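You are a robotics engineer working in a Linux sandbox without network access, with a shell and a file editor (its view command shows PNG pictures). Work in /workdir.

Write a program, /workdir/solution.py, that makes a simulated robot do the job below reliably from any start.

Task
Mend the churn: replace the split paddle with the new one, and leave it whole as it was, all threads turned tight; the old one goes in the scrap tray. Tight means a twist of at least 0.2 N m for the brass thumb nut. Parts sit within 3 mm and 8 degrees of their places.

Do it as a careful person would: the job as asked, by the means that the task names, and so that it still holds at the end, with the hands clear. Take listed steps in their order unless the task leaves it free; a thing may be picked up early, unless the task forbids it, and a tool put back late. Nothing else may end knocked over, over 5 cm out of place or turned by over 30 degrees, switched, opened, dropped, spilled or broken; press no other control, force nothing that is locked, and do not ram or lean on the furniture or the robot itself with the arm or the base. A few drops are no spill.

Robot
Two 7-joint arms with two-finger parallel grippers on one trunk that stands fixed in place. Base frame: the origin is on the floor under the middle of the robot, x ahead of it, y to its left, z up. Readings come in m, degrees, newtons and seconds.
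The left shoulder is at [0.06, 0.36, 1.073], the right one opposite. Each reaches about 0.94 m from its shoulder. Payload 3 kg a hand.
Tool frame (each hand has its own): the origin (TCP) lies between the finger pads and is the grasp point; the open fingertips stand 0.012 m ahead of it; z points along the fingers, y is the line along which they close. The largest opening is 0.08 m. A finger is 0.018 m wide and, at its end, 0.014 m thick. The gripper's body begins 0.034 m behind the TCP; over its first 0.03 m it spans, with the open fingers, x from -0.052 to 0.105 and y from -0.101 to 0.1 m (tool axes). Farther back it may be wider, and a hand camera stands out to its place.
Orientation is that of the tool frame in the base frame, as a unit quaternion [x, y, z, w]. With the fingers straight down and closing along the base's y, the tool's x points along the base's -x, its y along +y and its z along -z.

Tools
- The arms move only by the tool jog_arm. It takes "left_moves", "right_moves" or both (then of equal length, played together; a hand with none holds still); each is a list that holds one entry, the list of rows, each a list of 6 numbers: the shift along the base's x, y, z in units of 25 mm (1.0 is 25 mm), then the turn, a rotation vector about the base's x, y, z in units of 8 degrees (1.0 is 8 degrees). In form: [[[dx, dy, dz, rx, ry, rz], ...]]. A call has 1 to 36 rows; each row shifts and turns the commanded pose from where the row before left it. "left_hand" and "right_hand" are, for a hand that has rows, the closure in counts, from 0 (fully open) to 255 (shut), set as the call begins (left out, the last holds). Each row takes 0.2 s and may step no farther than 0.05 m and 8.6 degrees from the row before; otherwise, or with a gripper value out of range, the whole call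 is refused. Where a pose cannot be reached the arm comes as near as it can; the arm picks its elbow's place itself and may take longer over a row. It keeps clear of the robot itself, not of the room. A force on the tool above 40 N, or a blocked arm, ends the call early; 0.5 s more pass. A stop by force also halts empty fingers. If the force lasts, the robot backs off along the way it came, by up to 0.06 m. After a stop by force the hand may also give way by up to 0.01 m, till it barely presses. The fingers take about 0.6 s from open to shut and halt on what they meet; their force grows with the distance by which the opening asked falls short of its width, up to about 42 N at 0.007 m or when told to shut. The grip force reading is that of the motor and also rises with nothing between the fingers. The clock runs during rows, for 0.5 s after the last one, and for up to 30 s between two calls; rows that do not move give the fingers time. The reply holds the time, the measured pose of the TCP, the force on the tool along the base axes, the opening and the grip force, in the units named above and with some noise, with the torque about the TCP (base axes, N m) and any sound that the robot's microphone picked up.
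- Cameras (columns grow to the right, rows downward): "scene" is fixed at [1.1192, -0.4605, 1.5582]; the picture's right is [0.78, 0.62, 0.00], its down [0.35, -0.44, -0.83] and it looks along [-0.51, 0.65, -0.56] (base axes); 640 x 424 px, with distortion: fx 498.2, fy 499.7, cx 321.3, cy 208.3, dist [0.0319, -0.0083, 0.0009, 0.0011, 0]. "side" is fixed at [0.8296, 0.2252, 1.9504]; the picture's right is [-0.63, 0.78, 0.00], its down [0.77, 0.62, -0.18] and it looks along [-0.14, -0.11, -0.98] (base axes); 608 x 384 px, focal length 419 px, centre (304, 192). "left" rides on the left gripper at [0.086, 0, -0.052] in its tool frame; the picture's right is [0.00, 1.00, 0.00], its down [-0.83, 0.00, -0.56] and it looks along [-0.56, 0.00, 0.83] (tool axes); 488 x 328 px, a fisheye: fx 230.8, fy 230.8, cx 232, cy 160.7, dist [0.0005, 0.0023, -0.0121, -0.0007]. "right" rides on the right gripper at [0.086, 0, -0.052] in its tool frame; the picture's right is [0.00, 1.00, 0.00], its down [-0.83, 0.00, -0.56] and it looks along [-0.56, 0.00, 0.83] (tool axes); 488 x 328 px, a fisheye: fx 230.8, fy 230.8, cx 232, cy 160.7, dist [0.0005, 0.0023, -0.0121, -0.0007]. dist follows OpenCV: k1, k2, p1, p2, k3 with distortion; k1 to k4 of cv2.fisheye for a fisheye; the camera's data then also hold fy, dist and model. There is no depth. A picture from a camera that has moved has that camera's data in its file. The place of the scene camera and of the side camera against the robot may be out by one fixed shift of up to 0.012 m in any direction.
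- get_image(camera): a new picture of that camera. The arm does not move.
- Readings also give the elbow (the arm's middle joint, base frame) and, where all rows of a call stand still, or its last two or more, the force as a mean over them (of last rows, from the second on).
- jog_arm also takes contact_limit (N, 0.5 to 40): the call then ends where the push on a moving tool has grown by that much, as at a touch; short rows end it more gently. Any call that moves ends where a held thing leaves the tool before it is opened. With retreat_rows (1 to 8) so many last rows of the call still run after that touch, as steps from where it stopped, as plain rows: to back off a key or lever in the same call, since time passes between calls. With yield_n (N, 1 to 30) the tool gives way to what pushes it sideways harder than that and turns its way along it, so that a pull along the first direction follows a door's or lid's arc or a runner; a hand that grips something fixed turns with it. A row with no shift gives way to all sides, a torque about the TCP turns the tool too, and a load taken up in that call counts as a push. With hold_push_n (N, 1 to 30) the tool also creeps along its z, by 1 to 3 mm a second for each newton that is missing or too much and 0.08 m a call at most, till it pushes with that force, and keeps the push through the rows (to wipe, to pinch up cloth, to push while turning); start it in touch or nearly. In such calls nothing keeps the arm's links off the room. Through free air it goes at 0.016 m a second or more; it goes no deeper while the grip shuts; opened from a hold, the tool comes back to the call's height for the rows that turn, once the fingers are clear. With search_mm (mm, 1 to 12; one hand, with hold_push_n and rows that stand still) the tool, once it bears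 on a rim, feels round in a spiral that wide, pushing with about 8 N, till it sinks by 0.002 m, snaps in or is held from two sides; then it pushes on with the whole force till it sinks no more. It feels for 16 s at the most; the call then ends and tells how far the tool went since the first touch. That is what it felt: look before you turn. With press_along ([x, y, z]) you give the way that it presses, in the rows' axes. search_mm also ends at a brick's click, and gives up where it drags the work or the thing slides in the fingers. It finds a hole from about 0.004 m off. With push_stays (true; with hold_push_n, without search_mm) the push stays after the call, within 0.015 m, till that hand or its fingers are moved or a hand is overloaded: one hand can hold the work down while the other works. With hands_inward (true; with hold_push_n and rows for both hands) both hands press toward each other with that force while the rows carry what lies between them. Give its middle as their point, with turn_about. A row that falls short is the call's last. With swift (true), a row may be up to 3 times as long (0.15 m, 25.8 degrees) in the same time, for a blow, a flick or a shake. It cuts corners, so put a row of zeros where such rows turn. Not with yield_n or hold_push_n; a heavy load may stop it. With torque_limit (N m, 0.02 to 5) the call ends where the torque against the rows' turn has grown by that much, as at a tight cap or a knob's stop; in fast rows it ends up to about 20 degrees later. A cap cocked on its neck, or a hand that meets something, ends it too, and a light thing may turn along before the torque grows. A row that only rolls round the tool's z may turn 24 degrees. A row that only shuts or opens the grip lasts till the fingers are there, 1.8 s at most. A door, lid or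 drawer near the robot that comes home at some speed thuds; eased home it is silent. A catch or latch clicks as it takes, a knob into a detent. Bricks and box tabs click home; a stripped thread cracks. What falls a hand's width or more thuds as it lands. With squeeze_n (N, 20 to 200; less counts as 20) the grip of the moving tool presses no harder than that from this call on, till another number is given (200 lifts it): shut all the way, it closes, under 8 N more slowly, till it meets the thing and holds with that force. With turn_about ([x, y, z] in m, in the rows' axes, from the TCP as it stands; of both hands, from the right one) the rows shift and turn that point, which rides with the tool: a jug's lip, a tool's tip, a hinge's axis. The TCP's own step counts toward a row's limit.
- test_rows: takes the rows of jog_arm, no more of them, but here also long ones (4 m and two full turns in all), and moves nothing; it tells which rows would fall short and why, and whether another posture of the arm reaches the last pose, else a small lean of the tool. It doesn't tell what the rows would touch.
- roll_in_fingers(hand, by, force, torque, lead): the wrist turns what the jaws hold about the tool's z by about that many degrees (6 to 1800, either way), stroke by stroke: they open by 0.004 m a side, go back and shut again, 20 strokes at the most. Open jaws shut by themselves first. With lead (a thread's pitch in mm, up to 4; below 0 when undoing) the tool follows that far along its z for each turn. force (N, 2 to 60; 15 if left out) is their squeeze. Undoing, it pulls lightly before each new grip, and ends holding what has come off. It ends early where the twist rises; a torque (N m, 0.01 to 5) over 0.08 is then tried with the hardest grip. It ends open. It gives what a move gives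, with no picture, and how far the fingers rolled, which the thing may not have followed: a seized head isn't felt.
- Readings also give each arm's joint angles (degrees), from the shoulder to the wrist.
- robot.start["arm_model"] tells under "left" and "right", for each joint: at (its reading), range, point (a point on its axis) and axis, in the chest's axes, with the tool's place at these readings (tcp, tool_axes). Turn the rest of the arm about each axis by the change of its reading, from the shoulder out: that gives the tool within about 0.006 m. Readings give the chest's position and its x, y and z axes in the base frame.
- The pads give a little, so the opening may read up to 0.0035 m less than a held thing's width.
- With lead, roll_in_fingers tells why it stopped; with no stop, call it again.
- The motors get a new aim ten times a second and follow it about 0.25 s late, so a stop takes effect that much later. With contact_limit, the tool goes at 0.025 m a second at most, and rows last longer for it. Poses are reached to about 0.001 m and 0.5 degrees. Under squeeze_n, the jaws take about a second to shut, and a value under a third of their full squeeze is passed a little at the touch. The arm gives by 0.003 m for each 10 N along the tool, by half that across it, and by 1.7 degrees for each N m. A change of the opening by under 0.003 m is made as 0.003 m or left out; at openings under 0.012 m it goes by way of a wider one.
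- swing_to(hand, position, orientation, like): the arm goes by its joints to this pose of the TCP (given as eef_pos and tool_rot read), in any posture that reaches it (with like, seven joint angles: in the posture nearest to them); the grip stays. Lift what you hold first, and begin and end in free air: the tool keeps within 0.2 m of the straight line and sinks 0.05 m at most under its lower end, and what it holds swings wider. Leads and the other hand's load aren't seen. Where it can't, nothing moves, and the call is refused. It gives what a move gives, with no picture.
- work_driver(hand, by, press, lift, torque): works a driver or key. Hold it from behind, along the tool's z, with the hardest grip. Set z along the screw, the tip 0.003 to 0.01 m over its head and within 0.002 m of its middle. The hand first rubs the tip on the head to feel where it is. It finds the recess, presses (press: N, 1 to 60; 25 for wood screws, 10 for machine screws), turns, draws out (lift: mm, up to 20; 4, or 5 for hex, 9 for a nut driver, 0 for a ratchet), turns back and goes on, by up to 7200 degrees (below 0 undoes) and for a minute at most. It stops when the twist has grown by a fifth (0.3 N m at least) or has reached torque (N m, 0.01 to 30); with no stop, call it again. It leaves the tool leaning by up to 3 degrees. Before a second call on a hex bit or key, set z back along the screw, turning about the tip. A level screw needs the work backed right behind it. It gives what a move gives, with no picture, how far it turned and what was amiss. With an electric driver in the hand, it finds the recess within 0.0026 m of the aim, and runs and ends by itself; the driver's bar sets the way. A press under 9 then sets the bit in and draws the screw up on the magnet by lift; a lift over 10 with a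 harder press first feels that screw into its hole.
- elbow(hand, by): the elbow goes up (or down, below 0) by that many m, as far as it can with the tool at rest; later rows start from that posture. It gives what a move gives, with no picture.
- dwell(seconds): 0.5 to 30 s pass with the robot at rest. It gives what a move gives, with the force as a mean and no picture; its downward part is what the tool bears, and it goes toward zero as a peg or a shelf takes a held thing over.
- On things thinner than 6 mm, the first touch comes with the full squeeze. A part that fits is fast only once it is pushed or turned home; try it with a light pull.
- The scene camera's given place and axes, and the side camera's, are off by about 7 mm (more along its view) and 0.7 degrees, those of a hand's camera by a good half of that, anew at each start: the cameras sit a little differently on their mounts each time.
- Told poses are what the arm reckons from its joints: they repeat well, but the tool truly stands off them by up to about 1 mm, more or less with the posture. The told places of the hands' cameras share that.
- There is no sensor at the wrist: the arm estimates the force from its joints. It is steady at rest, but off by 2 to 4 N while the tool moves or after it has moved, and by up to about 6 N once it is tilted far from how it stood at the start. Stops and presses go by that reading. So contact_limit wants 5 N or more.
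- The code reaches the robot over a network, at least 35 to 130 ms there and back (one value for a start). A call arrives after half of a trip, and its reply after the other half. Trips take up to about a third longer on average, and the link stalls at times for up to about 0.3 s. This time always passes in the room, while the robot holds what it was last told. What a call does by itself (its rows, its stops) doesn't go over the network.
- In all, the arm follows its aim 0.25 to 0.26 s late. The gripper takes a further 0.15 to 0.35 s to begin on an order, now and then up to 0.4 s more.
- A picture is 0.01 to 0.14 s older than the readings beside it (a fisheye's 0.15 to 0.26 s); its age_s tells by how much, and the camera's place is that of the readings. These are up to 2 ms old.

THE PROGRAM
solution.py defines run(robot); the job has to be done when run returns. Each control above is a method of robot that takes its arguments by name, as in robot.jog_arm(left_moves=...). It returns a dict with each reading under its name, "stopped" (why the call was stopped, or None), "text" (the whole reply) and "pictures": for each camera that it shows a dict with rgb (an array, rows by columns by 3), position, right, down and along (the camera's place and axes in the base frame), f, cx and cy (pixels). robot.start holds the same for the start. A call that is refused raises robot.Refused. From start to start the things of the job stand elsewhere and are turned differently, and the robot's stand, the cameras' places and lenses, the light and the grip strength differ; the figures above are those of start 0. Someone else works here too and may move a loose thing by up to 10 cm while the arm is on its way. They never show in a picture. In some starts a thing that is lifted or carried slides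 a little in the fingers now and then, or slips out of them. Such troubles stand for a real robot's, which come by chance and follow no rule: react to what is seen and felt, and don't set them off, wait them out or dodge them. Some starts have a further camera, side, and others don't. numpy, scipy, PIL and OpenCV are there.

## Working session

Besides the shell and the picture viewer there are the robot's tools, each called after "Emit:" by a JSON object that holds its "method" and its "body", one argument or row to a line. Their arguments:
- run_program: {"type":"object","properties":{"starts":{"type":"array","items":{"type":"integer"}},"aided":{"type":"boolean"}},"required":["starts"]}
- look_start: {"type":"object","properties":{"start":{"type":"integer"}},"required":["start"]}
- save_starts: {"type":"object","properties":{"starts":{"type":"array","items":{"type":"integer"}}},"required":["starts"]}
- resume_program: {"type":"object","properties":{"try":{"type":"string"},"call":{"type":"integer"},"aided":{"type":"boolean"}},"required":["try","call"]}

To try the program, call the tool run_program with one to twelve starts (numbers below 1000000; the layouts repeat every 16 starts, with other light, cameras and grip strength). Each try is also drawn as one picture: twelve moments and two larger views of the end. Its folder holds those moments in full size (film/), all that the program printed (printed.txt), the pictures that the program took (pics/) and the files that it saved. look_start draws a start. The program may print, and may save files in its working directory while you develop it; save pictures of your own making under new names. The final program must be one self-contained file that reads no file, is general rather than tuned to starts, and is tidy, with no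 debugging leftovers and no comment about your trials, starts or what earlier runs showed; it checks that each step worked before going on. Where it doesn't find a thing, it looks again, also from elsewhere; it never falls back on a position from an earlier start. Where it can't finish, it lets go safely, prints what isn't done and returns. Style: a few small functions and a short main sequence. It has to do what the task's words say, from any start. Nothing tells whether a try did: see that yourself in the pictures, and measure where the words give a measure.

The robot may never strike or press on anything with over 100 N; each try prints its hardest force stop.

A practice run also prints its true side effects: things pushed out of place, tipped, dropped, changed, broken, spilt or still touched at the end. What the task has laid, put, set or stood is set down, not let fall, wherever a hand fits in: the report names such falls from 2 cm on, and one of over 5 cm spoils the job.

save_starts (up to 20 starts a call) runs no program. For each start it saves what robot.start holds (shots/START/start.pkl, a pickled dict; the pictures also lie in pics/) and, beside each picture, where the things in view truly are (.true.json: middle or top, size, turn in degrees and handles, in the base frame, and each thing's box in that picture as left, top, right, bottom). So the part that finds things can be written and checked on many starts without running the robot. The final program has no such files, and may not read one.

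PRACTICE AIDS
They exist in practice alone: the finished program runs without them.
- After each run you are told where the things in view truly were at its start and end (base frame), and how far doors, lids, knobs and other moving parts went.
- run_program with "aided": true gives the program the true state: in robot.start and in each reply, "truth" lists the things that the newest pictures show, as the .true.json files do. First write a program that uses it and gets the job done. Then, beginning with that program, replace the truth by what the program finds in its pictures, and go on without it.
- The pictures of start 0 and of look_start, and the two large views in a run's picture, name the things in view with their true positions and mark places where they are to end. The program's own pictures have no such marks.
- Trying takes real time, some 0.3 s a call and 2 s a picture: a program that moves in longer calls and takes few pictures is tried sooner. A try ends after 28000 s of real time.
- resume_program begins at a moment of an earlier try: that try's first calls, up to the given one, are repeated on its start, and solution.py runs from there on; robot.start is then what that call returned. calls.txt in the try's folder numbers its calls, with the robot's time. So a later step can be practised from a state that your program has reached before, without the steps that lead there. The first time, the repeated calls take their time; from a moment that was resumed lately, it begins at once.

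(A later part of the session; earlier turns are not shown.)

```bash
cd /workdir && sed -n '/scrap_old/,$p' runs/022_start24/log.txt | cut -c1-260 | head -90
```

```text
===== scrap_old_paddle
      plan left w 0.0368 open 0.054 hand [630.0, 199.9, 999.7, -45.0, 0.0, 0.0] cpu 0.1
#65 t119.1 L jog_ n23 d[22.9,159.8,123.4,0.3,-0.4,-105.4] {'left_hand': 83} -> [629.1,200.1,1049.8,-45.1,-0.1,-0.3] F[1.0,-1.0,0.4] T[-0.06,0.07,0.11] w0.054 g0.0 q7 -28.7 
#66 t119.1 L get_ n0 d[0.0,0.0,0.0,0.0,0.0,0.0] {'camera': 'left'} -> [629.1,200.1,1049.8,-45.1,-0.1,-0.3] F[1.0,-1.0,0.4] T[-0.06,0.07,0.11] w0.054 g0.0 q7 -28.7 
      truth {'new paddle': ([0.775, 0.135, 0.882], -154.0, 0), 'thumb nut': ([0.607, 0.04, 0.869], 66.0, 0), 'split paddle': ([0.63, 0.2, 0.986], -90.0, 0), 'scrap tray': ([0.65, 0.384, 0.871], -80.0, 0)}
      find split paddle: ([629.9, 199.4, 964.1, -0.1, 0.0, 0.0], 'mid', [629.9, 199.4, 986.1], 'tilt 0') support 0.67 cpu 0.1
#67 t120.2 L jog_ n1 d[-0.0,-0.5,-0.7,0.0,0.0,-0.1] {} -> [629.3,200.3,1048.8,-45.1,-0.1,-0.3] F[1.4,-1.1,0.6] T[-0.01,0.09,0.1] w0.054 g0.0 q7 -28.7 
#68 t122.8 L jog_ n10 d[0.0,0.0,-49.7,0.0,0.0,0.0] {'contact_limit': 8} -> [629.8,200.1,999.1,-45.1,-0.1,-0.3] F[0.7,-2.8,0.1] T[0.15,0.02,0.09] w0.054 g0.1 q7 -28.3 
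#69 t124.0 L jog_ n1 d[0.0,0.0,0.0,0.0,0.0,0.0] {'left_hand': 255} -> [629.8,200.1,998.9,-45.1,-0.1,-0.3] F[0.7,-2.8,0.1] T[0.15,0.02,0.09] w0.0366 g43.0 q7 -28.3 
#70 t126.8 L jog_ n15 d[0.0,0.0,70.0,0.0,0.0,0.0] {'contact_limit': 15} -> [629.2,200.3,1053.8,-45.1,-0.2,-0.3] F[0.8,-1.0,-0.8] T[-0.02,0.08,0.06] w0.0 g33.2 q7 -28.7 STOP stopped in row 12 (left hand): the held thing left the tool; the commanded pose is now 
>>> the split paddle slipped out of the fingers; looking for it
#71 t128.2 L jog_ n1 d[0.0,0.0,0.0,0.0,0.0,0.0] {'left_hand': 0} -> [629.4,200.3,1054.1,-45.1,-0.2,-0.3] F[1.0,-0.8,-1.1] T[-0.03,0.08,0.04] w0.0799 g0.0 q7 -28.7 
#72 t128.2 L get_ n0 d[0.0,0.0,0.0,0.0,0.0,0.0] {'camera': 'left'} -> [629.4,200.3,1054.1,-45.1,-0.2,-0.3] F[1.0,-0.8,-1.1] T[-0.03,0.08,0.04] w0.0799 g0.0 q7 -28.7 
      truth {'new paddle': ([0.775, 0.135, 0.882], -154.0, 0), 'thumb nut': ([0.607, 0.04, 0.869], 66.0, 0), 'split paddle': ([0.63, 0.2, 0.986], -90.0, 0), 'scrap tray': ([0.65, 0.384, 0.871], -80.0, 0)}
      find split paddle: ([630.0, 199.5, 963.7, -0.1, 0.0, 0.0], 'mid', [630.0, 199.5, 985.7], 'tilt 0') support 0.66 cpu 2.6
      plan left w 0.0368 open 0.054 hand [630.0, 199.5, 998.7, 44.9, 0.0, 0.0] cpu 0.1
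#73 t135.0 L jog_ n17 d[0.8,-0.8,-5.1,0.2,0.2,90.1] {'left_hand': 83} -> [630.5,198.7,1048.0,45.0,-0.3,-0.1] F[0.4,0.8,0.5] T[-0.24,-0.03,0.12] w0.054 g0.1 q7 61.6 
#74 t135.0 L get_ n0 d[0.0,0.0,0.0,0.0,0.0,0.0] {'camera': 'left'} -> [630.5,198.7,1048.0,45.0,-0.3,-0.1] F[0.4,0.8,0.5] T[-0.24,-0.03,0.12] w0.054 g0.1 q7 61.6 
      truth {'new paddle': ([0.775, 0.135, 0.882], -154.0, 0), 'thumb nut': ([0.607, 0.04, 0.869], 66.0, 0), 'split paddle': ([0.63, 0.2, 0.986], -90.0, 0), 'scrap tray': ([0.65, 0.384, 0.871], -80.0, 0)}
      find split paddle: ([606.6, 384.0, 877.9, 142.5, 27.5, 22.8], 'mid', [604.4, 396.4, 895.9], 'tilt 35') support 0.58 cpu 2.1
      plan left w 0.0368 open 0.054 hand [603.1, 403.8, 906.5, 92.2, 13.8, -4.9] cpu 0.2
#75 t140.8 L jog_ n14 d[-26.9,204.3,-92.1,-14.2,0.5,47.8] {'left_hand': 83} -> [603.7,403.5,956.1,92.1,13.9,-4.8] F[0.4,-0.1,-1.3] T[-0.07,-0.18,0.1] w0.054 g0.1 q7 68.7 
#76 t140.8 L get_ n0 d[0.0,0.0,0.0,0.0,0.0,0.0] {'camera': 'left'} -> [603.7,403.5,956.1,92.1,13.9,-4.8] F[0.4,-0.1,-1.3] T[-0.07,-0.18,0.1] w0.054 g0.1 q7 68.7 
      truth {'new paddle': ([0.775, 0.135, 0.882], -154.0, 0), 'thumb nut': ([0.607, 0.04, 0.869], 66.0, 0), 'split paddle': ([0.63, 0.2, 0.986], -90.0, 0), 'scrap tray': ([0.65, 0.384, 0.871], -80.0, 0)}
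      find split paddle: ([633.3, 355.2, 908.2, -95.3, 75.4, -14.7], 'mid', [637.0, 334.2, 913.5], 'tilt 76') support 0.54 cpu 2.4
      plan left w 0.006 open 0.054 hand [639.4, 332.4, 946.0, 98.1, -12.8, 3.8] cpu 0.4
#77 t146.8 L jog_ n12 d[36.3,-71.4,39.4,25.7,11.0,5.9] {'left_hand': 83} -> [640.5,331.9,995.8,98.3,-12.9,3.7] F[1.7,-0.4,0.0] T[0.03,0.18,0.03] w0.054 g0.0 q7 111.2 
#78 t146.8 L get_ n0 d[0.0,0.0,0.0,0.0,0.0,0.0] {'camera': 'left'} -> [640.5,331.9,995.8,98.3,-12.9,3.7] F[1.7,-0.4,0.0] T[0.03,0.18,0.03] w0.054 g0.0 q7 111.2 
      truth {'new paddle': ([0.775, 0.135, 0.882], -154.0, 0), 'thumb nut': ([0.607, 0.04, 0.869], 66.0, 0), 'split paddle': ([0.63, 0.2, 0.986], -90.0, 0), 'scrap tray': ([0.65, 0.384, 0.871], -80.0, 0)}
      find split paddle: ([644.3, 329.0, 900.8, -170.5, 68.0, 0.0], 'mid', [624.2, 325.7, 909.0], 'tilt 68') support 0.56 cpu 2.6
      plan left w 0.006 open 0.054 hand [626.5, 326.0, 941.5, 9.5, -5.0, -0.0] cpu 0.2
#79 t154.1 L jog_ n19 d[-12.9,-6.3,-4.4,-7.7,1.5,-89.2] {'left_hand': 83} -> [627.0,326.1,990.8,9.6,-4.9,0.0] F[1.2,-1.8,0.9] T[0.16,-0.1,0.16] w0.054 g0.1 q7 14.5 
#80 t154.1 L get_ n0 d[0.0,0.0,0.0,0.0,0.0,0.0] {'camera': 'left'} -> [627.0,326.1,990.8,9.6,-4.9,0.0] F[1.2,-1.8,0.9] T[0.16,-0.1,0.16] w0.054 g0.1 q7 14.5 
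      truth {'new paddle': ([0.775, 0.135, 0.882], -154.0, 0), 'thumb nut': ([0.607, 0.04, 0.869], 66.0, 0), 'split paddle': ([0.63, 0.2, 0.986], -90.0, 0), 'scrap tray': ([0.65, 0.384, 0.871], -80.0, 0)}
      find split paddle: ([601.8, 391.9, 886.1, 135.2, 42.8, 25.7], 'mid', [598.9, 408.1, 900.6], 'tilt 49') support 0.57 cpu 2.1
      plan left w 0.006 open 0.054 hand [613.8, 399.5, 928.3, -63.9, 3.1, -18.6] cpu 0.5
#81 t161.3 L jog_ n19 d[-12.7,73.4,-13.2,-12.0,14.7,-73.7] {'left_hand': 83} -> [613.9,399.8,977.9,-63.8,3.0,-18.7] F[0.8,-1.4,0.1] T[0.02,0.02,0.05] w0.054 g0.0 q7 -70.7 
#82 t161.3 L get_ n0 d[0.0,0.0,0.0,0.0,0.0,0.0] {'camera': 'left'} -> [613.9,399.8,977.9,-63.8,3.0,-18.7] F[0.8,-1.4,0.1] T[0.02,0.02,0.05] w0.054 g0.0 q7 -70.7 
      truth {'new paddle': ([0.775, 0.135, 0.882], -154.0, 0), 'thumb nut': ([0.607, 0.04, 0.869], 66.0, 0), 'split paddle': ([0.63, 0.2, 0.986], -90.0, 0), 'scrap tray': ([0.65, 0.384, 0.871], -80.0, 0)}
      find split paddle: ([753.1, 168.9, 874.7, -36.6, 24.9, 3.8], 'mid', [759.7, 162.2, 894.6], 'tilt 25') support 0.61 cpu 2.6
      plan left w 0.0368 open 0.054 hand [763.6, 158.3, 906.3, -79.6, -0.3, -14.8] cpu 0.1
#83 t168.1 L jog_ n17 d[149.8,-241.2,-21.9,-2.1,-4.7,-15.8] {'left_hand': 83} -> [764.2,158.6,956.3,-79.6,-0.3,-14.6] F[0.8,-0.7,-1.0] T[-0.05,0.01,-0.04] w0.054 g0.0 q7 -64.3 
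#84 t168.1 L get_ n0 d[0.0,0.0,0.0,0.0,0.0,0.0] {'camera': 'left'} -> [764.2,158.6,956.3,-79.6,-0.3,-14.6] F[0.8,-0.7,-1.0] T[-0.05,0.01,-0.04] w0.054 g0.0 q7 -64.3 
      truth {'new paddle': ([0.775, 0.135, 0.882], -154.0, 0), 'thumb nut': ([0.607, 0.04, 0.869], 66.0, 0), 'split paddle': ([0.63, 0.2, 0.986], -90.0, 0), 'scrap tray': ([0.65, 0.384, 0.871], -80.0, 0)}
      find split paddle: None support 0.00 cpu 1.7
      find split paddle: None support 0.00 cpu 1.4
#85 t175.3 L jog_ n17 d[-243.6,-8.3,263.7,10.7,-8.5,79.7] {'left_hand': 0} -> [520.7,150.2,1219.3,0.2,-0.2,0.1] F[0.2,0.2,0.0] T[-0.14,-0.09,0.07] w0.0799 g0.0 q7 23.5 
#86 t175.3 L get_ n0 d[0.0,0.0,0.0,0.0,0.0,0.0] {'camera': 'left'} -> [520.7,150.2,1219.3,0.2,-0.2,0.1] F[0.2,0.2,0.0] T[-0.14,-0.09,0.07] w0.0799 g0.0 q7 23.5 
      truth {'new paddle': ([0.775, 0.135, 0.882], -154.0, 0), 'thumb nut': ([0.607, 0.04, 0.869], 66.0, 0), 'split paddle': ([0.63, 0.2, 0.986], -90.0, 0), 'scrap tray': ([0.65, 0.384, 0.871], -80.0, 0)}
      find split paddle: ([599.0, 395.9, 887.1, 131.5, 50.6, 24.7], 'mid', [595.7, 413.6, 899.7], 'tilt 55') support 0.57 cpu 2.2
      plan left w 0.006 open 0.054 hand [607.2, 406.9, 929.5, -68.8, 2.6, -15.4] cpu 0.3
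#87 t182.1 L jog_ n16 d[87.2,256.9,-240.5,-10.6,10.2,-68.5] {'left_hand': 83} -> [607.7,407.1,978.8,-68.8,2.5,-15.3] F[-0.6,-1.2,0.4] T[0.14,-0.17,0.12] w0.054 g0.1 q7 -76.6 
#88 t182.1 L get_ n0 d[0.0,0.0,0.0,0.0,0.0,0.0] {'camera': 'left'} -> [607.7,407.1,978.8,-68.8,2.5,-15.3] F[-0.6,-1.2,0.4] T[0.14,-0.17,0.12] w0.054 g0.1 q7 -76.6 
      truth {'new paddle': ([0.775, 0.135, 0.882], -154.0, 0), 'thumb nut': ([0.607, 0.04, 0.869], 66.0, 0), 'split paddle': ([0.63, 0.2, 0.986], -90.0, 0), 'scrap tray': ([0.65, 0.384, 0.871], -80.0, 0)}
      find split paddle: ([644.9, 429.0, 898.0, 19.0, 52.4, 7.3], 'mid', [662.1, 432.0, 911.3], 'tilt 53') support 0.55 cpu 2.1
      plan left w 0.006 open 0.054 hand [652.1, 427.2, 941.9, 14.7, 17.5, 4.7] cpu 0.4
#89 t189.1 L jog_ n19 d[44.9,20.3,12.5,22.2,3.9,80.0] {'left_hand': 83} -> [652.1,427.0,991.1,14.7,17.5,4.8] F[0.1,-1.2,0.3] T[0.05,-0.02,0.01] w0.054 g0.1 q7 4.4 
#90 t189.1 L get_ n0 d[0.0,0.0,0.0,0.0,0.0,0.0] {'camera': 'left'} -> [652.1,427.0,991.1,14.7,17.5,4.8] F[0.1,-1.2,0.3] T[0.05,-0.02,0.01] w0.054 g0.1 q7 4.4 
      truth {'new paddle': ([0.775, 0.135, 0.882], -154.0, 0), 'thumb nut': ([0.607, 0.04, 0.869], 66.0, 0), 'split paddle': ([0.63, 0.2, 0.986], -90.0, 0), 'scrap tray': ([0.65, 0.384, 0.871], -80.0, 0)}
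      find split paddle: ([632.2, 352.0, 891.2, -82.6, 31.1, 85.3], 'mid', [610.6, 348.2, 892.7], 'tilt 86') support 0.58 cpu 2.1
      plan left w 0.065 open 0.08 hand [603.4, 353.6, 919.4, 20.7, -34.7, -16.9] cpu 0.5
#91 t196.0 L jog_ n16 d[-48.6,-73.6,-22.5,-3.8,-55.9,2.9] {'left_hand': 0} -> [603.8,353.5,969.7,20.6,-34.7,-16.9] F[1.7,-1.9,-2.7] T[0.2,-0.11,0.07] w0.0799 g0.0 q7 -64.2 
#92 t196.0 L get_ n0 d[0.0,0.0,0.0,0.0,0.0,0.0] {'camera': 'left'} -> [603.8,353.5,969.7,20.6,-34.7,-16.9] F[1.7,-1.9,-2.7] T[0.2,-0.11,0.07] w0.0799 g0.0 q7 -64.2 
      truth {'new paddle': ([0.775, 0.135, 0.882], -154.0, 0), 'thumb nut': ([0.607, 0.04, 0.869], 66.0, 0), 'split paddle': ([0.63, 0.2, 0.986], -90.0, 0), 'scrap tray': ([0.65, 0.384, 0.871], -80.0, 0)}
      find split paddle: ([573.7, 355.9, 889.9, 47.5, 16.4, 12.2], 'mid', [581.2, 357.3, 910.5], 'tilt 20') support 0.56 cpu 2.0
      plan left w 0.0368 open 0.054 hand [585.7, 358.1, 922.7, 1.4, -0.9, -3.3] cpu 0.1
#93 t202.3 L jog_ n15 d[-17.8,4.5,3.3,6.1,35.3,-15.2] {'left_hand': 83} -> [584.7,358.1,972.0,1.3,-1.1,-3.5] F[2.3,-0.1,0.1] T[-0.02,0.1,0.14] w0.054 g0.1 q7 -3.7 
#94 t202.3 L get_ n0 d[0.0,0.0,0.0,0.0,0.0,0.0] {'camera': 'left'} -> [584.7,358.1,972.0,1.3,-1.1,-3.5] F[2.3,-0.1,0.1] T[-0.02,0.1,0.14] w0.054 g0.1 q7 -3.7 
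      truth {'new paddle': ([0.775, 0.135, 0.882], -154.0, 0), 'thumb nut': ([0.607, 0.04, 0.869], 66.0, 0), 'split paddle': ([0.63, 0.2, 0.986], -90.0, 0), 'scrap tray': ([0.65, 0.384, 0.871], -80.0, 0)}
      find split paddle: ([604.6, 386.7, 893.4, 99.0, 64.6, -0.8], 'mid', [601.2, 406.3, 902.8], 'tilt 65') support 0.59 cpu 2.0
      plan left w 0.006 open 0.054 hand [601.8, 402.1, 935.1, -80.3, -1.6, 0.3] cpu 0.2
#95 t209.2 L jog_ n20 d[16.1,44.0,12.4,2.2,-2.6,-81.6] {'left_hand': 83} -> [602.1,402.3,985.2,-80.2,-1.5,0.5] F[0.4,-0.3,0.2] T[0.03,-0.08,0.04] w0.054 g0.1 q7 -88.2 
#96 t209.2 L get_ n0 d[0.0,0.0,0.0,0.0,0.0,0.0] {'camera': 'left'} -> [602.1,402.3,985.2,-80.2,-1.5,0.5] F[0.4,-0.3,0.2] T[0.03,-0.08,0.04] w0.054 g0.1 q7 -88.2 
      truth {'new paddle': ([0.775, 0.135, 0.882], -154.0, 0), 'thumb nut': ([0.607, 0.04, 0.869], 66.0, 0), 'split paddle': ([0.63, 0.2, 0.986], -90.0, 0), 'scrap tray': ([0.65, 0.384, 0.871], -80.0, 0)}
      find split paddle: ([650.2, 439.2, 887.4, 57.5, 41.3, 35.7], 'mid', [667.4, 442.2, 900.8], 'tilt 52') support 0.56 cpu 2.2
      plan left w 0.006 open 0.054 hand [662.7, 424.0, 927.3, 37.6, 11.0, 26.5] cpu 0.3
#97 t217.5 L jog_ n25 d[60.9,21.9,-7.8,24.0,1.8,115.8] {'left_hand': 83} -> [663.3,424.8,977.1,37.5,11.1,26.7] F[0.5,-1.4,0.8] T[0.11,0.09,0.0] w0.054 g0.0 q7 30.1 
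#98 t217.5 L get_ n0 d[0.0,0.0,0.0,0.0,0.0,0.0] {'camera': 'left'} -> [663.3,424.8,977.1,37.5,11.1,26.7] F[0.5,-1.4,0.8] T[0.11,0.09,0.0] w0.054 g0.0 q7 30.1 
      truth {'new paddle': ([0.775, 0.135, 0.882], -154.0, 0), 'thumb nut': ([0.607, 0.04, 0.869], 66.0, 0), 'split paddle': ([0.63, 0.2, 0.986], -90.0, 0), 'scrap tray': ([0.65, 0.384, 0.871], -80.0, 0)}
      find split paddle: ([627.6, 352.4, 891.2, -10.7, 41.0, 60.3], 'mid', [631.1, 332.3, 899.4], 'tilt 68') support 0.55 cpu 2.3
>>> Stopped: the split paddle cannot be picked up. Not done: scrap old paddle, fit new paddle, seat nut, tighten nut
#99 t220.7 L jog_ n1 d[0.0,0.0,0.0,0.0,0.0,0.0] {'left_hand': 83} -> [663.2,424.7,977.4,37.5,11.1,26.7] F[0.7,-1.3,0.7] T[0.1,0.11,0.01] w0.054 g0.1 q7 30.1 
#100 t221.7 L jog_ n2 d[0.0,0.0,20.0,-0.0,0.0,0.0] {} -> [662.6,424.5,996.4,37.5,11.1,26.7] F[0.8,-1.6,0.1] T[0.06,-0.02,-0.02] w0.054 g0.1 q7 29.9 
#101 t225.1 L jog_ n14 d[-242.7,-4.0,252.7,-21.1,-18.5,-35.1] {} -> [419.8,420.5,1249.6,-0.1,-0.2,0.0] F[2.8,-1.2,0.7] T[0.01,0.18,0.1] w0.054 g0.1 q7 6.2 
```

```bash
cd /workdir && sed -n '/scrap_old/,$p' runs/022_start30/log.txt | cut -c1-330 | head -60; echo; sed -n '/^#5[0-9] /,/^#60 /p' runs/022_start43/log.txt | cut -c1-300 | head -40
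```

```text
===== scrap_old_paddle
      plan left w 0.0368 open 0.054 hand [679.7, 50.1, 1000.1, 44.8, 0.0, 0.0] cpu 0.1
#63 t108.1 L jog_ n12 d[20.8,162.6,122.9,0.6,-0.2,-14.4] {'left_hand': 83} -> [679.8,50.4,1050.2,44.8,0.2,-0.2] F[0.3,1.3,1.8] T[0.05,0.13,0.11] w0.0545 g0.1 q7 70.9 
#64 t108.1 L get_ n0 d[0.0,0.0,0.0,0.0,0.0,0.0] {'camera': 'left'} -> [679.8,50.4,1050.2,44.8,0.2,-0.2] F[0.3,1.3,1.8] T[0.05,0.13,0.11] w0.0545 g0.1 q7 70.9 
      truth {'new paddle': ([0.657, -0.218, 0.882], -62.0, 0), 'thumb nut': ([0.659, -0.112, 0.869], 88.0, 0), 'split paddle': ([0.68, 0.05, 0.986], -90.0, 0), 'scrap tray': ([0.794, 0.23, 0.871], -85.0, 0)}
      find split paddle: ([679.8, 50.9, 963.5, -0.2, 0.0, 0.0], 'mid', [679.8, 50.9, 985.5], 'tilt 0') support 0.73 cpu 0.1
#65 t109.0 L jog_ n1 d[0.1,0.8,-1.5,0.0,-0.0,-0.1] {} -> [680.5,50.7,1049.1,44.8,0.2,-0.2] F[0.3,0.0,1.8] T[0.07,-0.07,0.13] w0.0545 g0.0 q7 70.9 
#66 t111.8 L jog_ n11 d[0.0,0.0,-50.6,0.0,0.0,0.0] {'contact_limit': 8} -> [680.4,51.0,998.6,44.8,0.2,-0.2] F[-0.7,1.6,2.6] T[-0.01,-0.06,0.0] w0.0545 g0.2 q7 70.8 
#67 t113.4 L jog_ n1 d[0.0,0.0,0.0,0.0,0.0,0.0] {'left_hand': 255} -> [680.2,51.0,998.3,44.8,-0.1,-0.0] F[-1.4,1.4,1.7] T[0.02,-0.17,0.08] w0.0367 g43.2 q7 71.0 
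#68 t116.8 L jog_ n14 d[0.0,0.0,70.0,0.0,0.0,0.0] {'contact_limit': 15} -> [680.3,51.0,1068.0,44.8,-0.1,-0.0] F[0.5,1.5,1.0] T[-0.15,0.08,-0.07] w0.0355 g37.3 q7 71.1 
#69 t119.9 L jog_ n14 d[116.0,176.6,-118.6,0.0,0.0,5.6] {} -> [796.1,227.3,949.3,50.6,-0.0,0.1] F[1.0,0.7,2.3] T[0.12,0.2,0.04] w0.0101 g0.0 q7 59.0 STOP stopped in row 14 (left hand): the held thing left the tool; the commanded pose is now the measured one
>>> the split paddle slipped out of the fingers; looking for it
#70 t121.4 L jog_ n1 d[0.0,0.0,0.0,0.0,0.0,0.0] {'left_hand': 0} -> [796.2,227.3,949.6,50.6,-0.1,-0.0] F[0.9,1.3,1.8] T[0.0,0.14,0.04] w0.0799 g0.0 q7 58.9 
#71 t121.4 L get_ n0 d[0.0,0.0,0.0,0.0,0.0,0.0] {'camera': 'left'} -> [796.2,227.3,949.6,50.6,-0.1,-0.0] F[0.9,1.3,1.8] T[0.0,0.14,0.04] w0.0799 g0.0 q7 58.9 
      truth {'new paddle': ([0.657, -0.218, 0.882], -62.0, 0), 'thumb nut': ([0.659, -0.112, 0.869], 88.0, 0), 'split paddle': ([0.928, 0.167, 0.893], 6.0, 90), 'scrap tray': ([0.794, 0.23, 0.871], -85.0, 0)}
      find split paddle: ([930.0, 144.7, 893.4, -173.7, 45.0, 90.0], 'mid', [927.6, 166.6, 893.4], 'tilt 90') support 0.75 cpu 2.0
      plan NONE cpu 0.2
#72 t128.4 L jog_ n21 d[7.5,-51.3,130.7,-0.1,0.0,-109.5] {'left_hand': 0} -> [803.7,176.5,1080.7,-58.7,0.3,-0.0] F[1.2,1.0,3.1] T[0.15,0.19,0.06] w0.0799 g0.1 q7 -42.4 
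#73 t128.4 L get_ n0 d[0.0,0.0,0.0,0.0,0.0,0.0] {'camera': 'left'} -> [803.7,176.5,1080.7,-58.7,0.3,-0.0] F[1.2,1.0,3.1] T[0.15,0.19,0.06] w0.0799 g0.1 q7 -42.4 
      truth {'new paddle': ([0.657, -0.218, 0.882], -62.0, 0), 'thumb nut': ([0.659, -0.112, 0.869], 88.0, 0), 'split paddle': ([0.928, 0.167, 0.893], 6.0, 90), 'scrap tray': ([0.794, 0.23, 0.871], -85.0, 0)}
      find split paddle: ([664.5, -178.6, 868.8, -57.5, 15.4, 15.9], 'mid', [662.4, -186.5, 889.2], 'tilt 22') support 0.59 cpu 1.9
      plan left w 0.006 open 0.054 hand [645.4, -165.0, 906.6, -61.3, 1.9, 15.4] cpu 0.3
#74 t135.2 L jog_ n18 d[-158.2,-341.0,-123.4,9.3,-12.4,-2.7] {'left_hand': 83} -> [645.6,-165.4,956.7,-61.4,1.8,15.4] F[0.8,0.8,2.0] T[0.01,-0.07,0.01] w0.054 g0.1 q7 -8.0 
#75 t135.2 L get_ n0 d[0.0,0.0,0.0,0.0,0.0,0.0] {'camera': 'left'} -> [645.6,-165.4,956.7,-61.4,1.8,15.4] F[0.8,0.8,2.0] T[0.01,-0.07,0.01] w0.054 g0.1 q7 -8.0 
      truth {'new paddle': ([0.657, -0.218, 0.882], -62.0, 0), 'thumb nut': ([0.659, -0.112, 0.869], 88.0, 0), 'split paddle': ([0.928, 0.167, 0.893], 6.0, 90), 'scrap tray': ([0.794, 0.23, 0.871], -85.0, 0)}
      find split paddle: ([639.9, -195.8, 912.5, -37.7, 15.8, 19.7], 'mid', [639.8, -205.1, 932.5], 'tilt 25') support 0.55 cpu 2.0
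      plan left w 0.006 open 0.054 hand [616.1, -191.1, 949.9, -44.7, -4.1, 19.0] cpu 2.4
#76 t142.5 L jog_ n11 d[-29.3,-26.2,43.3,-2.5,-6.5,16.7] {'left_hand': 83} -> [616.1,-191.0,1000.5,-44.5,-3.8,19.0] F[0.6,1.5,0.7] T[-0.08,0.1,-0.03] w0.054 g0.0 q7 12.3 
#77 t142.5 L get_ n0 d[0.0,0.0,0.0,0.0,0.0,0.0] {'camera': 'left'} -> [616.1,-191.0,1000.5,-44.5,-3.8,19.0] F[0.6,1.5,0.7] T[-0.08,0.1,-0.03] w0.054 g0.0 q7 12.3 
      truth {'new paddle': ([0.657, -0.218, 0.882], -62.0, 0), 'thumb nut': ([0.659, -0.112, 0.869], 88.0, 0), 'split paddle': ([0.928, 0.167, 0.893], 6.0, 90), 'scrap tray': ([0.794, 0.23, 0.864], -85.0, None)}
      find split paddle: ([634.8, -47.0, 895.7, 90.7, 56.4, 0.8], 'mid', [634.9, -28.7, 907.8], 'tilt 56') support 0.54 cpu 2.1
      plan left w 0.006 open 0.054 hand [635.2, -37.5, 939.2, -90.0, -0.4, -0.4] cpu 0.2
#78 t148.4 L jog_ n15 d[19.0,153.6,-10.7,-4.0,18.8,-46.1] {'left_hand': 83} -> [636.1,-37.7,989.1,-90.0,-0.4,-0.4] F[0.8,1.3,1.9] T[0.05,0.16,-0.15] w0.054 g0.0 q7 -50.1 
#79 t148.4 L get_ n0 d[0.0,0.0,0.0,0.0,0.0,0.0] {'camera': 'left'} -> [636.1,-37.7,989.1,-90.0,-0.4,-0.4] F[0.8,1.3,1.9] T[0.05,0.16,-0.15] w0.054 g0.0 q7 -50.1 
      truth {'new paddle': ([0.657, -0.218, 0.882], -62.0, 0), 'thumb nut': ([0.659, -0.112, 0.869], 88.0, 0), 'split paddle': ([0.928, 0.167, 0.893], 6.0, 90), 'scrap tray': ([0.794, 0.23, 0.871], -85.0, 0)}
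      find split paddle: None support 0.00 cpu 2.3
      find split paddle: None support 0.00 cpu 2.3
#80 t157.2 L jog_ n18 d[-115.2,187.5,230.8,0.6,0.0,90.0] {'left_hand': 0} -> [520.4,150.2,1220.9,-0.0,0.0,-0.1] F[2.6,0.6,2.0] T[-0.03,0.3,0.11] w0.0799 g0.1 q7 23.1 
#81 t157.2 L get_ n0 d[0.0,0.0,0.0,0.0,0.0,0.0] {'camera': 'left'} -> [520.4,150.2,1220.9,-0.0,0.0,-0.1] F[2.6,0.6,2.0] T[-0.03,0.3,0.11] w0.0799 g0.1 q7 23.1 
      truth {'new paddle': ([0.657, -0.218, 0.882], -62.0, 0), 'thumb nut': ([0.659, -0.112, 0.869], 88.0, 0), 'split paddle': ([0.928, 0.167, 0.893], 6.0, 90), 'scrap tray': ([0.794, 0.23, 0.864], -85.0, None)}
      find split paddle: ([933.2, 142.9, 892.7, -174.4, 45.0, 90.0], 'mid', [931.0, 164.8, 892.7], 'tilt 90') support 0.90 cpu 1.5
      plan NONE cpu 0.2
>>> Stopped: neither hand gets at the split paddle. Not done: scrap old paddle, fit new paddle, seat nut, tighten nut
#82 t160.2 L jog_ n1 d[0.0,0.0,0.0,0.0,0.0,0.0] {'left_hand': 83} -> [520.4,150.1,1220.9,0.0,0.0,0.0] F[2.5,0.4,1.8] T[-0.02,0.28,0.11] w0.054 g0.1 q7 23.1 
#83 t161.1 L jog_ n2 d[0.0,0.0,20.0,0.0,0.0,0.0] {} -> [519.9,149.7,1240.5,0.0,0.0,0.0] F[1.1,2.1,0.8] T[-0.16,0.19,0.04] w0.054 g0.0 q7 23.2 
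#84 t164.1 L jog_ n12 d[-100.0,270.0,10.0,0.0,0.0,0.0] {} -> [420.1,419.8,1250.6,-0.0,0.0,-0.1] F[1.2,0.0,1.8] T[0.02,0.12,-0.13] w0.054 g0.0 q7 -3.8 

#50 t87.5 L jog_ n5 d[0.0,0.0,20.0,0.0,0.0,0.0] {'contact_limit': 8} -> [680.8,100.6,1032.3,79.1,0.1,-0.1] F[-3.1,-0.2,0.2] T[-0.08,-0.11,0.03] w0.0274 g38.8 q7 100.6 STOP stopped in row 3 (left hand): the force on the tool changed by as much as was asked; the commanded pose now li
#51 t88.7 L jog_ n1 d[0.0,0.0,0.0,0.0,0.0,0.0] {'left_hand': 134} -> [680.9,100.6,1032.4,79.1,0.1,-0.2] F[-1.9,-0.3,0.2] T[-0.1,-0.13,0.0] w0.0384 g0.1 q7 100.6 
#52 t91.8 L jog_ n13 d[0.0,0.0,0.0,0.0,0.0,-293.8] {} -> [681.2,100.7,1032.7,145.0,0.1,-0.1] F[-0.2,-0.4,0.5] T[-0.06,-0.05,0.02] w0.0384 g0.1 q7 -181.7 
#53 t93.0 L jog_ n1 d[0.0,0.0,0.0,0.0,0.0,0.0] {'left_hand': 255} -> [681.0,100.6,1032.6,145.2,0.1,-0.1] F[1.5,1.9,0.1] T[-0.04,-0.01,-0.03] w0.0274 g39.2 q7 -181.4 
#54 t96.2 L jog_ n13 d[0.0,0.0,1.0,-0.0,0.0,294.0] {} -> [680.6,100.6,1034.5,79.4,0.2,-0.0] F[-0.4,0.1,-0.1] T[-0.04,-0.09,0.0] w0.0274 g39.1 q7 100.8 
#55 t97.7 L jog_ n5 d[0.0,0.0,20.0,0.0,-0.0,0.0] {'contact_limit': 8} -> [680.4,100.5,1054.0,79.3,0.2,0.1] F[-0.5,-0.1,-1.1] T[-0.18,-0.01,0.04] w0.0274 g39.3 q7 100.7 
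   places {'churn': [680.8, 100.7, 860.9, 0.4, 0.0, 0.0], 'scrap tray': [730.7, 374.4, 858.9, 84.6, 0.0, 0.0], 'split paddle': [680.8, 100.7, 964.9, 0.4, 0.0, 0.0], 'new paddle': [826.5, -90.7, 860.7, 18.1, 0.0, 0.0], 'thumb nut': [680.8, 100.7, 1017.1, 0.4, 0.0, 0.0]} mount [-1.1, 3.0, -7.8, -0.0, 
===== park_nut
#56 t99.3 L jog_ n14 d[2.1,-178.2,-127.3,0.1,0.0,-49.3] {} -> [682.1,2.4,1052.9,52.5,0.0,0.3] F[-1.0,0.1,1.2] T[-0.15,-0.05,0.09] w0.0 g27.5 q7 82.7 STOP stopped in row 5 (left hand): the held thing left the tool; the commanded pose is now the measured one
      | heard: thud
>>> the thumb nut slipped out of the fingers; looking for it
#57 t100.7 L jog_ n1 d[0.0,0.0,0.0,0.0,0.0,0.0] {'left_hand': 0} -> [681.8,2.0,1052.6,52.5,0.1,0.3] F[-0.7,-0.1,1.6] T[-0.13,-0.03,0.06] w0.0796 g0.0 q7 82.7 
      | heard: thud, thud, thud
#58 t100.7 L get_ n0 d[0.0,0.0,0.0,0.0,0.0,0.0] {'camera': 'left'} -> [681.8,2.0,1052.6,52.5,0.1,0.3] F[-0.7,-0.1,1.6] T[-0.13,-0.03,0.06] w0.0796 g0.0 q7 82.7 
      truth {'new paddle': ([0.821, -0.094, 0.882], 18.0, 0), 'thumb nut': ([0.008, -0.373, 0.122], -35.0, 86), 'split paddle': ([0.68, 0.1, 0.986], -90.0, 0), 'scrap tray': ([0.726, 0.371, 0.871], -96.0, 0)}
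      find thumb nut: None support 0.00 cpu 2.5
#59 t106.0 L jog_ n11 d[-162.1,147.6,167.1,-0.2,-0.1,-52.5] {'left_hand': 0} -> [520.1,150.1,1219.8,-0.1,0.1,-0.0] F[-0.8,-1.2,0.0] T[0.1,-0.1,0.14] w0.0796 g0.0 q7 24.2 
      | heard: thud
#60 t106.0 L get_ n0 d[0.0,0.0,0.0,0.0,0.0,0.0] {'camera': 'left'} -> [520.1,150.1,1219.8,-0.1,0.1,-0.0] F[-0.8,-1.2,0.0] T[0.1,-0.1,0.14] w0.0796 g0.0 q7 24.2 
```

```bash
cd /workdir && ls runs/022_start30 runs/022_start30/film; sed -n '/^#9[7-9] /,/^#141 /p' runs/022_start38/log.txt | grep -v "truth" | cut -c1-300 | head -90
```

```text
runs/022_start30:
calls.txt
film
film.png
log.pkl
log.txt
pics
printed.txt
solution.py

runs/022_start30/film:
00_0s.png
01_14s.png
02_31s.png
03_41s.png
04_53s.png
05_64s.png
06_80s.png
07_91s.png
08_105s.png
09_120s.png
10_142s.png
11_164s.png
#97 t167.1 L jog_ n11 d[0.0,0.0,-50.4,0.0,0.0,0.0] {'contact_limit': 8} -> [639.3,289.9,876.2,-30.2,-0.1,-0.2] F[-3.0,1.9,1.0] T[0.06,-0.29,0.21] w0.0536 g0.1 q7 -20.0 
#98 t168.9 L jog_ n1 d[0.0,0.0,0.0,0.0,0.0,0.0] {'left_hand': 255} -> [639.2,289.9,876.2,-30.2,-0.1,-0.2] F[-2.9,2.0,1.0] T[0.07,-0.29,0.21] w0.0274 g34.9 q7 -20.0 
#99 t171.7 L jog_ n11 d[0.0,0.0,50.0,0.0,0.0,0.0] {'contact_limit': 15} -> [639.2,290.5,925.6,-30.2,-0.1,-0.2] F[-0.9,0.6,-1.3] T[0.14,0.12,0.09] w0.0274 g35.0 q7 -20.9 
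#100 t173.0 L jog_ n11 d[41.4,-139.9,126.7,-0.0,-0.0,-0.0] {} -> [639.2,290.2,1044.9,-30.2,-0.1,-0.2] F[-0.3,1.0,0.0] T[-0.01,0.19,0.15] w0.0 g26.6 q7 -22.5 STOP stopped in row 4 (left hand): the held thing left the tool; the commanded pose is now the measured one
>>> the thumb nut slipped out of the fingers; looking for it
#101 t174.4 L jog_ n1 d[0.0,0.0,0.0,0.0,0.0,0.0] {'left_hand': 0} -> [639.2,290.1,1045.2,-30.2,-0.1,-0.2] F[-0.1,0.9,0.2] T[0.05,0.25,0.1] w0.0799 g0.1 q7 -22.5 
#102 t174.4 L get_ n0 d[0.0,0.0,0.0,0.0,0.0,0.0] {'camera': 'left'} -> [639.2,290.1,1045.2,-30.2,-0.1,-0.2] F[-0.1,0.9,0.2] T[0.05,0.25,0.1] w0.0799 g0.1 q7 -22.5 
      find thumb nut: ([652.6, 322.7, 882.8, 175.1, 23.2, -179.9], 'mid', [656.1, 322.4, 874.5], 'tilt 157') support 0.63 cpu 1.9
      plan left w 0.0272 open 0.054 hand [656.1, 322.4, 882.7, 175.0, -16.8, 0.1] cpu 1.6
#103 t184.3 L jog_ n29 d[16.9,32.2,-112.2,-11.6,3.4,-154.8] {'left_hand': 83} -> [655.9,321.8,931.9,175.2,-16.9,0.0] F[-0.3,1.3,0.6] T[0.03,0.1,0.13] w0.054 g0.0 q7 -175.8 
#104 t184.3 L get_ n0 d[0.0,0.0,0.0,0.0,0.0,0.0] {'camera': 'left'} -> [655.9,321.8,931.9,175.2,-16.9,0.0] F[-0.3,1.3,0.6] T[0.03,0.1,0.13] w0.054 g0.0 q7 -175.8 
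      find thumb nut: ([654.3, 321.9, 877.6, 180.0, 0.0, 180.0], 'mid', [654.3, 321.9, 868.6], 'tilt 180') support 0.85 cpu 1.8
      plan left w 0.0272 open 0.054 hand [651.8, 321.9, 876.1, -0.0, -30.0, 0.0] cpu 1.8
#105 t195.8 L jog_ n36 d[-4.3,-0.5,-6.5,-8.2,0.4,185.0] {'left_hand': 83} -> [650.8,321.3,926.9,-0.1,-30.3,0.0] F[-1.6,1.2,-1.0] T[-0.12,0.07,0.02] w0.054 g0.0 q7 30.9 
#106 t196.5 L jog_ n1 d[0.0,0.0,0.0,-0.0,-0.0,-0.0] {'left_hand': 83} -> [650.7,321.5,926.7,0.0,-30.3,0.0] F[-1.7,1.0,-1.7] T[-0.09,0.02,0.07] w0.054 g0.0 q7 30.7 
#107 t196.5 L get_ n0 d[0.0,0.0,0.0,0.0,0.0,0.0] {'camera': 'left'} -> [650.7,321.5,926.7,0.0,-30.3,0.0] F[-1.7,1.0,-1.7] T[-0.09,0.02,0.07] w0.054 g0.0 q7 30.7 
      find thumb nut: ([655.0, 322.6, 878.1, 180.0, 0.0, 180.0], 'mid', [655.0, 322.6, 869.1], 'tilt 180') support 0.98 cpu 1.5
#108 t198.8 L jog_ n1 d[0.8,0.7,0.5,0.0,0.0,0.0] {} -> [651.4,322.7,927.0,-0.1,-30.3,0.0] F[-2.7,0.1,-1.8] T[-0.04,-0.13,0.1] w0.054 g0.0 q7 30.3 
#109 t199.6 L jog_ n1 d[0.8,-0.1,-0.3,-0.0,0.2,0.1] {} -> [652.5,322.1,926.7,0.0,-30.3,0.0] F[-2.1,0.1,-0.8] T[0.09,-0.04,0.18] w0.054 g0.0 q7 30.3 
#110 t202.3 L jog_ n11 d[0.0,0.0,-50.1,0.0,0.0,0.0] {'contact_limit': 8} -> [652.6,322.5,876.3,-0.2,-29.8,0.3] F[-2.0,0.9,-1.3] T[0.08,0.11,0.06] w0.054 g0.1 q7 35.8 
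#111 t203.9 L jog_ n1 d[0.0,0.0,0.0,0.0,0.0,0.0] {'left_hand': 255} -> [652.3,322.1,875.9,-0.2,-29.8,0.3] F[-1.9,0.8,-0.8] T[0.03,0.17,0.03] w0.027 g34.6 q7 35.9 
#112 t206.7 L jog_ n11 d[0.0,0.0,50.0,0.0,0.0,0.0] {'contact_limit': 15} -> [652.6,322.4,924.9,-0.1,-29.8,0.3] F[-0.5,1.0,-1.2] T[-0.05,0.22,-0.12] w0.027 g35.1 q7 30.0 
#113 t214.1 L jog_ n33 d[-21.3,-356.2,2.7,56.9,15.3,-150.0] {} -> [631.5,-34.5,928.1,-150.0,50.0,-0.2] F[-3.2,0.3,-0.6] T[0.09,0.15,-0.22] w0.027 g34.3 q7 -58.1 
#114 t214.1 L get_ n0 d[0.0,0.0,0.0,0.0,0.0,0.0] {'camera': 'left'} -> [631.5,-34.5,928.1,-150.0,50.0,-0.2] F[-3.2,0.3,-0.6] T[0.09,0.15,-0.22] w0.027 g34.3 q7 -58.1 
      find_in_hand thumb nut: ([628.6, -36.2, 925.3, 31.3, -80.7, 179.1], 'mid', [636.2, -31.8, 923.8], 'tilt 99') support 0.84 cpu 0.0
#115 t214.9 L jog_ n1 d[1.3,0.8,0.6,-0.1,0.7,-0.3] {} -> [632.6,-32.9,929.0,-150.3,49.5,0.2] F[-1.1,0.6,-1.5] T[0.04,0.11,-0.22] w0.027 g35.0 q7 -58.5 
#116 t217.7 L jog_ n11 d[0.0,0.0,-52.4,0.0,0.0,0.0] {'contact_limit': 8} -> [633.1,-34.0,878.9,-150.2,49.8,0.2] F[-3.0,2.9,4.0] T[0.04,0.03,-0.12] w0.027 g34.9 q7 -54.2 
#117 t219.3 L jog_ n1 d[0.0,0.0,0.0,0.0,0.0,0.0] {'left_hand': 83} -> [633.1,-34.1,878.9,-150.2,49.8,0.2] F[-2.2,2.0,0.0] T[0.0,0.07,-0.13] w0.054 g0.1 q7 -54.2 
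#118 t220.4 L jog_ n3 d[0.0,0.0,50.0,0.0,0.0,0.0] {} -> [633.1,-33.2,926.5,-150.8,49.5,-0.6] F[-3.7,-1.3,-1.6] T[0.3,-0.18,-0.07] w0.054 g0.1 q7 -58.8 
#119 t220.4 L get_ n0 d[0.0,0.0,0.0,0.0,0.0,0.0] {'camera': 'left'} -> [633.1,-33.2,926.5,-150.8,49.5,-0.6] F[-3.7,-1.3,-1.6] T[0.3,-0.18,-0.07] w0.054 g0.1 q7 -58.8 
      find thumb nut: ([630.5, -43.3, 877.6, 30.6, -80.0, -180.0], 'mid', [638.1, -38.8, 876.0], 'tilt 100') support 0.60 cpu 1.7
      plan left w 0.0272 open 0.054 hand [645.7, -34.3, 879.2, 30.6, 30.0, -0.0] cpu 0.8
#120 t230.8 L jog_ n36 d[12.4,-1.5,2.1,-10.5,-6.3,180.9] {'left_hand': 83} -> [645.7,-35.5,928.3,30.6,30.3,0.0] F[0.9,2.2,0.9] T[-0.08,0.09,0.1] w0.054 g0.1 q7 58.7 
#121 t231.6 L jog_ n1 d[0.0,0.0,0.0,0.0,-0.0,0.0] {'left_hand': 83} -> [645.8,-35.5,928.3,30.6,30.2,-0.0] F[1.0,2.4,0.9] T[-0.17,0.12,0.11] w0.054 g0.1 q7 58.7 
#122 t231.6 L get_ n0 d[0.0,0.0,0.0,0.0,0.0,0.0] {'camera': 'left'} -> [645.8,-35.5,928.3,30.6,30.2,-0.0] F[1.0,2.4,0.9] T[-0.17,0.12,0.11] w0.054 g0.1 q7 58.7 
      find thumb nut: ([632.1, -41.5, 874.8, 31.2, 90.0, 0.0], 'mid', [639.7, -36.9, 874.8], 'tilt 90') support 0.85 cpu 1.6
      plan left w 0.0272 open 0.054 hand [646.7, -32.6, 879.4, 31.2, 20.0, 0.0] cpu 0.2
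#123 t234.5 L jog_ n3 d[1.0,1.7,0.2,5.1,-8.6,0.7] {'left_hand': 83} -> [646.4,-33.5,929.4,31.4,20.0,0.1] F[-0.1,0.0,2.0] T[0.13,-0.13,0.01] w0.054 g0.1 q7 61.5 
#124 t234.5 L get_ n0 d[0.0,0.0,0.0,0.0,0.0,0.0] {'camera': 'left'} -> [646.4,-33.5,929.4,31.4,20.0,0.1] F[-0.1,0.0,2.0] T[0.13,-0.13,0.01] w0.054 g0.1 q7 61.5 
      find thumb nut: ([631.9, -41.6, 875.3, 31.8, 90.0, 0.0], 'mid', [639.6, -36.9, 875.3], 'tilt 90') support 0.91 cpu 1.7
#125 t237.0 L jog_ n1 d[-0.2,0.0,0.6,0.0,0.0,0.5] {} -> [646.5,-33.3,929.3,31.9,20.0,0.2] F[-1.3,0.5,0.6] T[0.16,-0.11,0.12] w0.054 g0.1 q7 61.8 
#126 t239.6 L jog_ n10 d[0.0,0.0,-49.3,0.0,0.0,0.0] {'contact_limit': 8} -> [646.6,-33.1,879.8,31.7,20.0,0.2] F[-2.0,1.1,1.0] T[0.19,-0.05,0.35] w0.054 g0.2 q7 60.8 
#127 t240.9 L jog_ n1 d[0.0,0.0,0.0,0.0,0.0,0.0] {'left_hand': 255} -> [646.7,-33.2,880.1,31.8,20.0,0.1] F[-2.0,1.0,1.1] T[0.19,-0.04,0.34] w0.0266 g35.3 q7 60.8 
#128 t243.7 L jog_ n11 d[0.0,0.0,50.0,0.0,0.0,0.0] {'contact_limit': 15} -> [646.4,-33.3,929.9,31.7,20.0,0.2] F[-1.0,1.0,-1.6] T[-0.07,0.12,0.19] w0.0266 g34.9 q7 61.7 
#129 t249.7 L jog_ n20 d[30.4,180.8,123.1,46.2,-77.2,-1.8] {} -> [676.6,147.0,1051.8,30.1,-69.9,0.1] F[-1.5,0.6,-1.8] T[0.21,0.12,-0.19] w0.0266 g35.0 q7 70.7 
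#130 t249.7 L get_ n0 d[0.0,0.0,0.0,0.0,0.0,0.0] {'camera': 'left'} -> [676.6,147.0,1051.8,30.1,-69.9,0.1] F[-1.5,0.6,-1.8] T[0.21,0.12,-0.19] w0.0266 g35.0 q7 70.7 
      find_in_hand thumb nut: ([681.0, 150.1, 1034.9, 30.1, 0.7, 0.4], 'mid', [681.2, 150.1, 1043.9], 'tilt 1') support 0.90 cpu 0.0
      find_near churn: ([673.9, 148.0, 860.3, -0.8, 0.0, 0.0], 'mid', [673.9, 148.0, 904.7], 'tilt 0') support 0.52 cpu 0.1
#131 t250.6 L jog_ n1 d[-0.6,-0.8,-0.3,-0.1,-0.6,0.1] {} -> [675.9,146.3,1052.0,30.6,-70.6,-0.5] F[-0.9,0.5,-3.1] T[0.22,-0.01,0.02] w0.0266 g35.1 q7 71.3 
#132 t251.4 L jog_ n1 d[0.2,0.8,1.1,-0.1,-0.1,-0.1] {} -> [676.6,147.2,1052.4,31.9,-70.7,-1.9] F[-2.7,0.9,-2.5] T[0.32,0.0,-0.34] w0.0266 g35.2 q7 71.6 
#133 t252.1 L jog_ n1 d[-0.3,0.1,0.8,0.1,0.2,-0.0] {} -> [675.4,147.2,1054.2,30.8,-70.5,-0.8] F[-1.9,2.4,-4.4] T[0.3,-0.18,-0.4] w0.0266 g35.3 q7 71.1 
#134 t252.9 L jog_ n1 d[0.6,0.1,-0.5,-0.1,-0.0,-0.0] {} -> [676.4,146.8,1053.7,30.8,-70.5,-0.8] F[-2.1,0.7,-4.8] T[0.43,-0.12,-0.3] w0.0266 g34.9 q7 71.1 
#135 t254.6 L jog_ n5 d[0.0,0.0,-23.2,-0.0,-0.0,-0.0] {'contact_limit': 8} -> [675.5,147.8,1035.3,30.8,-70.5,-0.8] F[-3.5,1.4,-3.2] T[0.06,-0.04,-0.41] w0.0266 g35.5 q7 72.3 STOP stopped in row 5 (left hand): the force on the tool changed by as much as was asked; the commanded pose now li
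#136 t255.8 L jog_ n1 d[0.0,0.0,0.0,0.0,0.0,0.0] {'left_hand': 83} -> [676.4,147.3,1036.0,30.8,-70.5,-0.8] F[-2.1,-0.6,-1.8] T[0.16,0.29,-0.31] w0.0536 g0.0 q7 72.3 
#137 t256.9 L jog_ n3 d[0.0,0.0,50.0,-0.0,0.0,0.0] {} -> [676.1,147.6,1085.1,30.7,-70.4,-0.6] F[-1.1,0.9,-5.6] T[0.49,-0.11,-0.22] w0.0536 g0.1 q7 68.2 
#138 t256.9 L get_ n0 d[0.0,0.0,0.0,0.0,0.0,0.0] {'camera': 'left'} -> [676.1,147.6,1085.1,30.7,-70.4,-0.6] F[-1.1,0.9,-5.6] T[0.49,-0.11,-0.22] w0.0536 g0.1 q7 68.2 
      find thumb nut: ([678.9, 151.0, 1015.3, 30.0, 0.0, 0.0], 'mid', [678.9, 151.0, 1024.3], 'tilt 0') support 0.71 cpu 0.1
   places {'churn': [680.9, 150.5, 861.2, -0.0, 0.0, 0.0], 'scrap tray': [752.6, 392.1, 858.4, 81.4, 0.0, 0.0], 'split paddle': [752.0, 391.8, 863.8, -8.5, 0.0, 0.0], 'new paddle': [680.5, 152.0, 963.2, 0.4, 0.0, 0.0], 'thumb nut': [678.9, 151.0, 1015.3, 30.0, 0.0, 0.0]} mount [0.7, 2.4, 1.5, 0.0, 0
===== tighten_nut
REFUSED jog_arm {'left_moves': [[[0.0, 0.0, 0.0, -1.446671622748349e-16, -6.01761649702324e-17, 2.1896350109099885], [0.0, 0.0, 0.0, 2.0190524520830464e-16, -1.3174867914050832e-16, 2.1896350109099894], [0.0, 0.0, 0.0, -2.398156459102188e-16, 1.2944516008408517e-16, 2.1896350109099885]]]} row 1 step
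>>> Stopped: row 1 steps farther than a row can; nothing moved. Not done: tighten nut
#140 t257.9 L jog_ n1 d[0.0,0.0,0.0,0.0,0.0,0.0] {'left_hand': 83} -> [676.1,147.7,1084.9,30.6,-70.5,-0.8] F[-1.3,0.8,-5.6] T[0.49,-0.12,-0.22] w0.0536 g0.1 q7 68.3 
#141 t258.8 L jog_ n2 d[0.0,0.0,20.0,0.0,-0.0,0.0] {} -> [676.2,147.9,1105.3,30.7,-70.4,-0.6] F[-1.7,-0.1,-3.4] T[0.2,0.08,-0.16] w0.0536 g0.1 q7 66.7 
```

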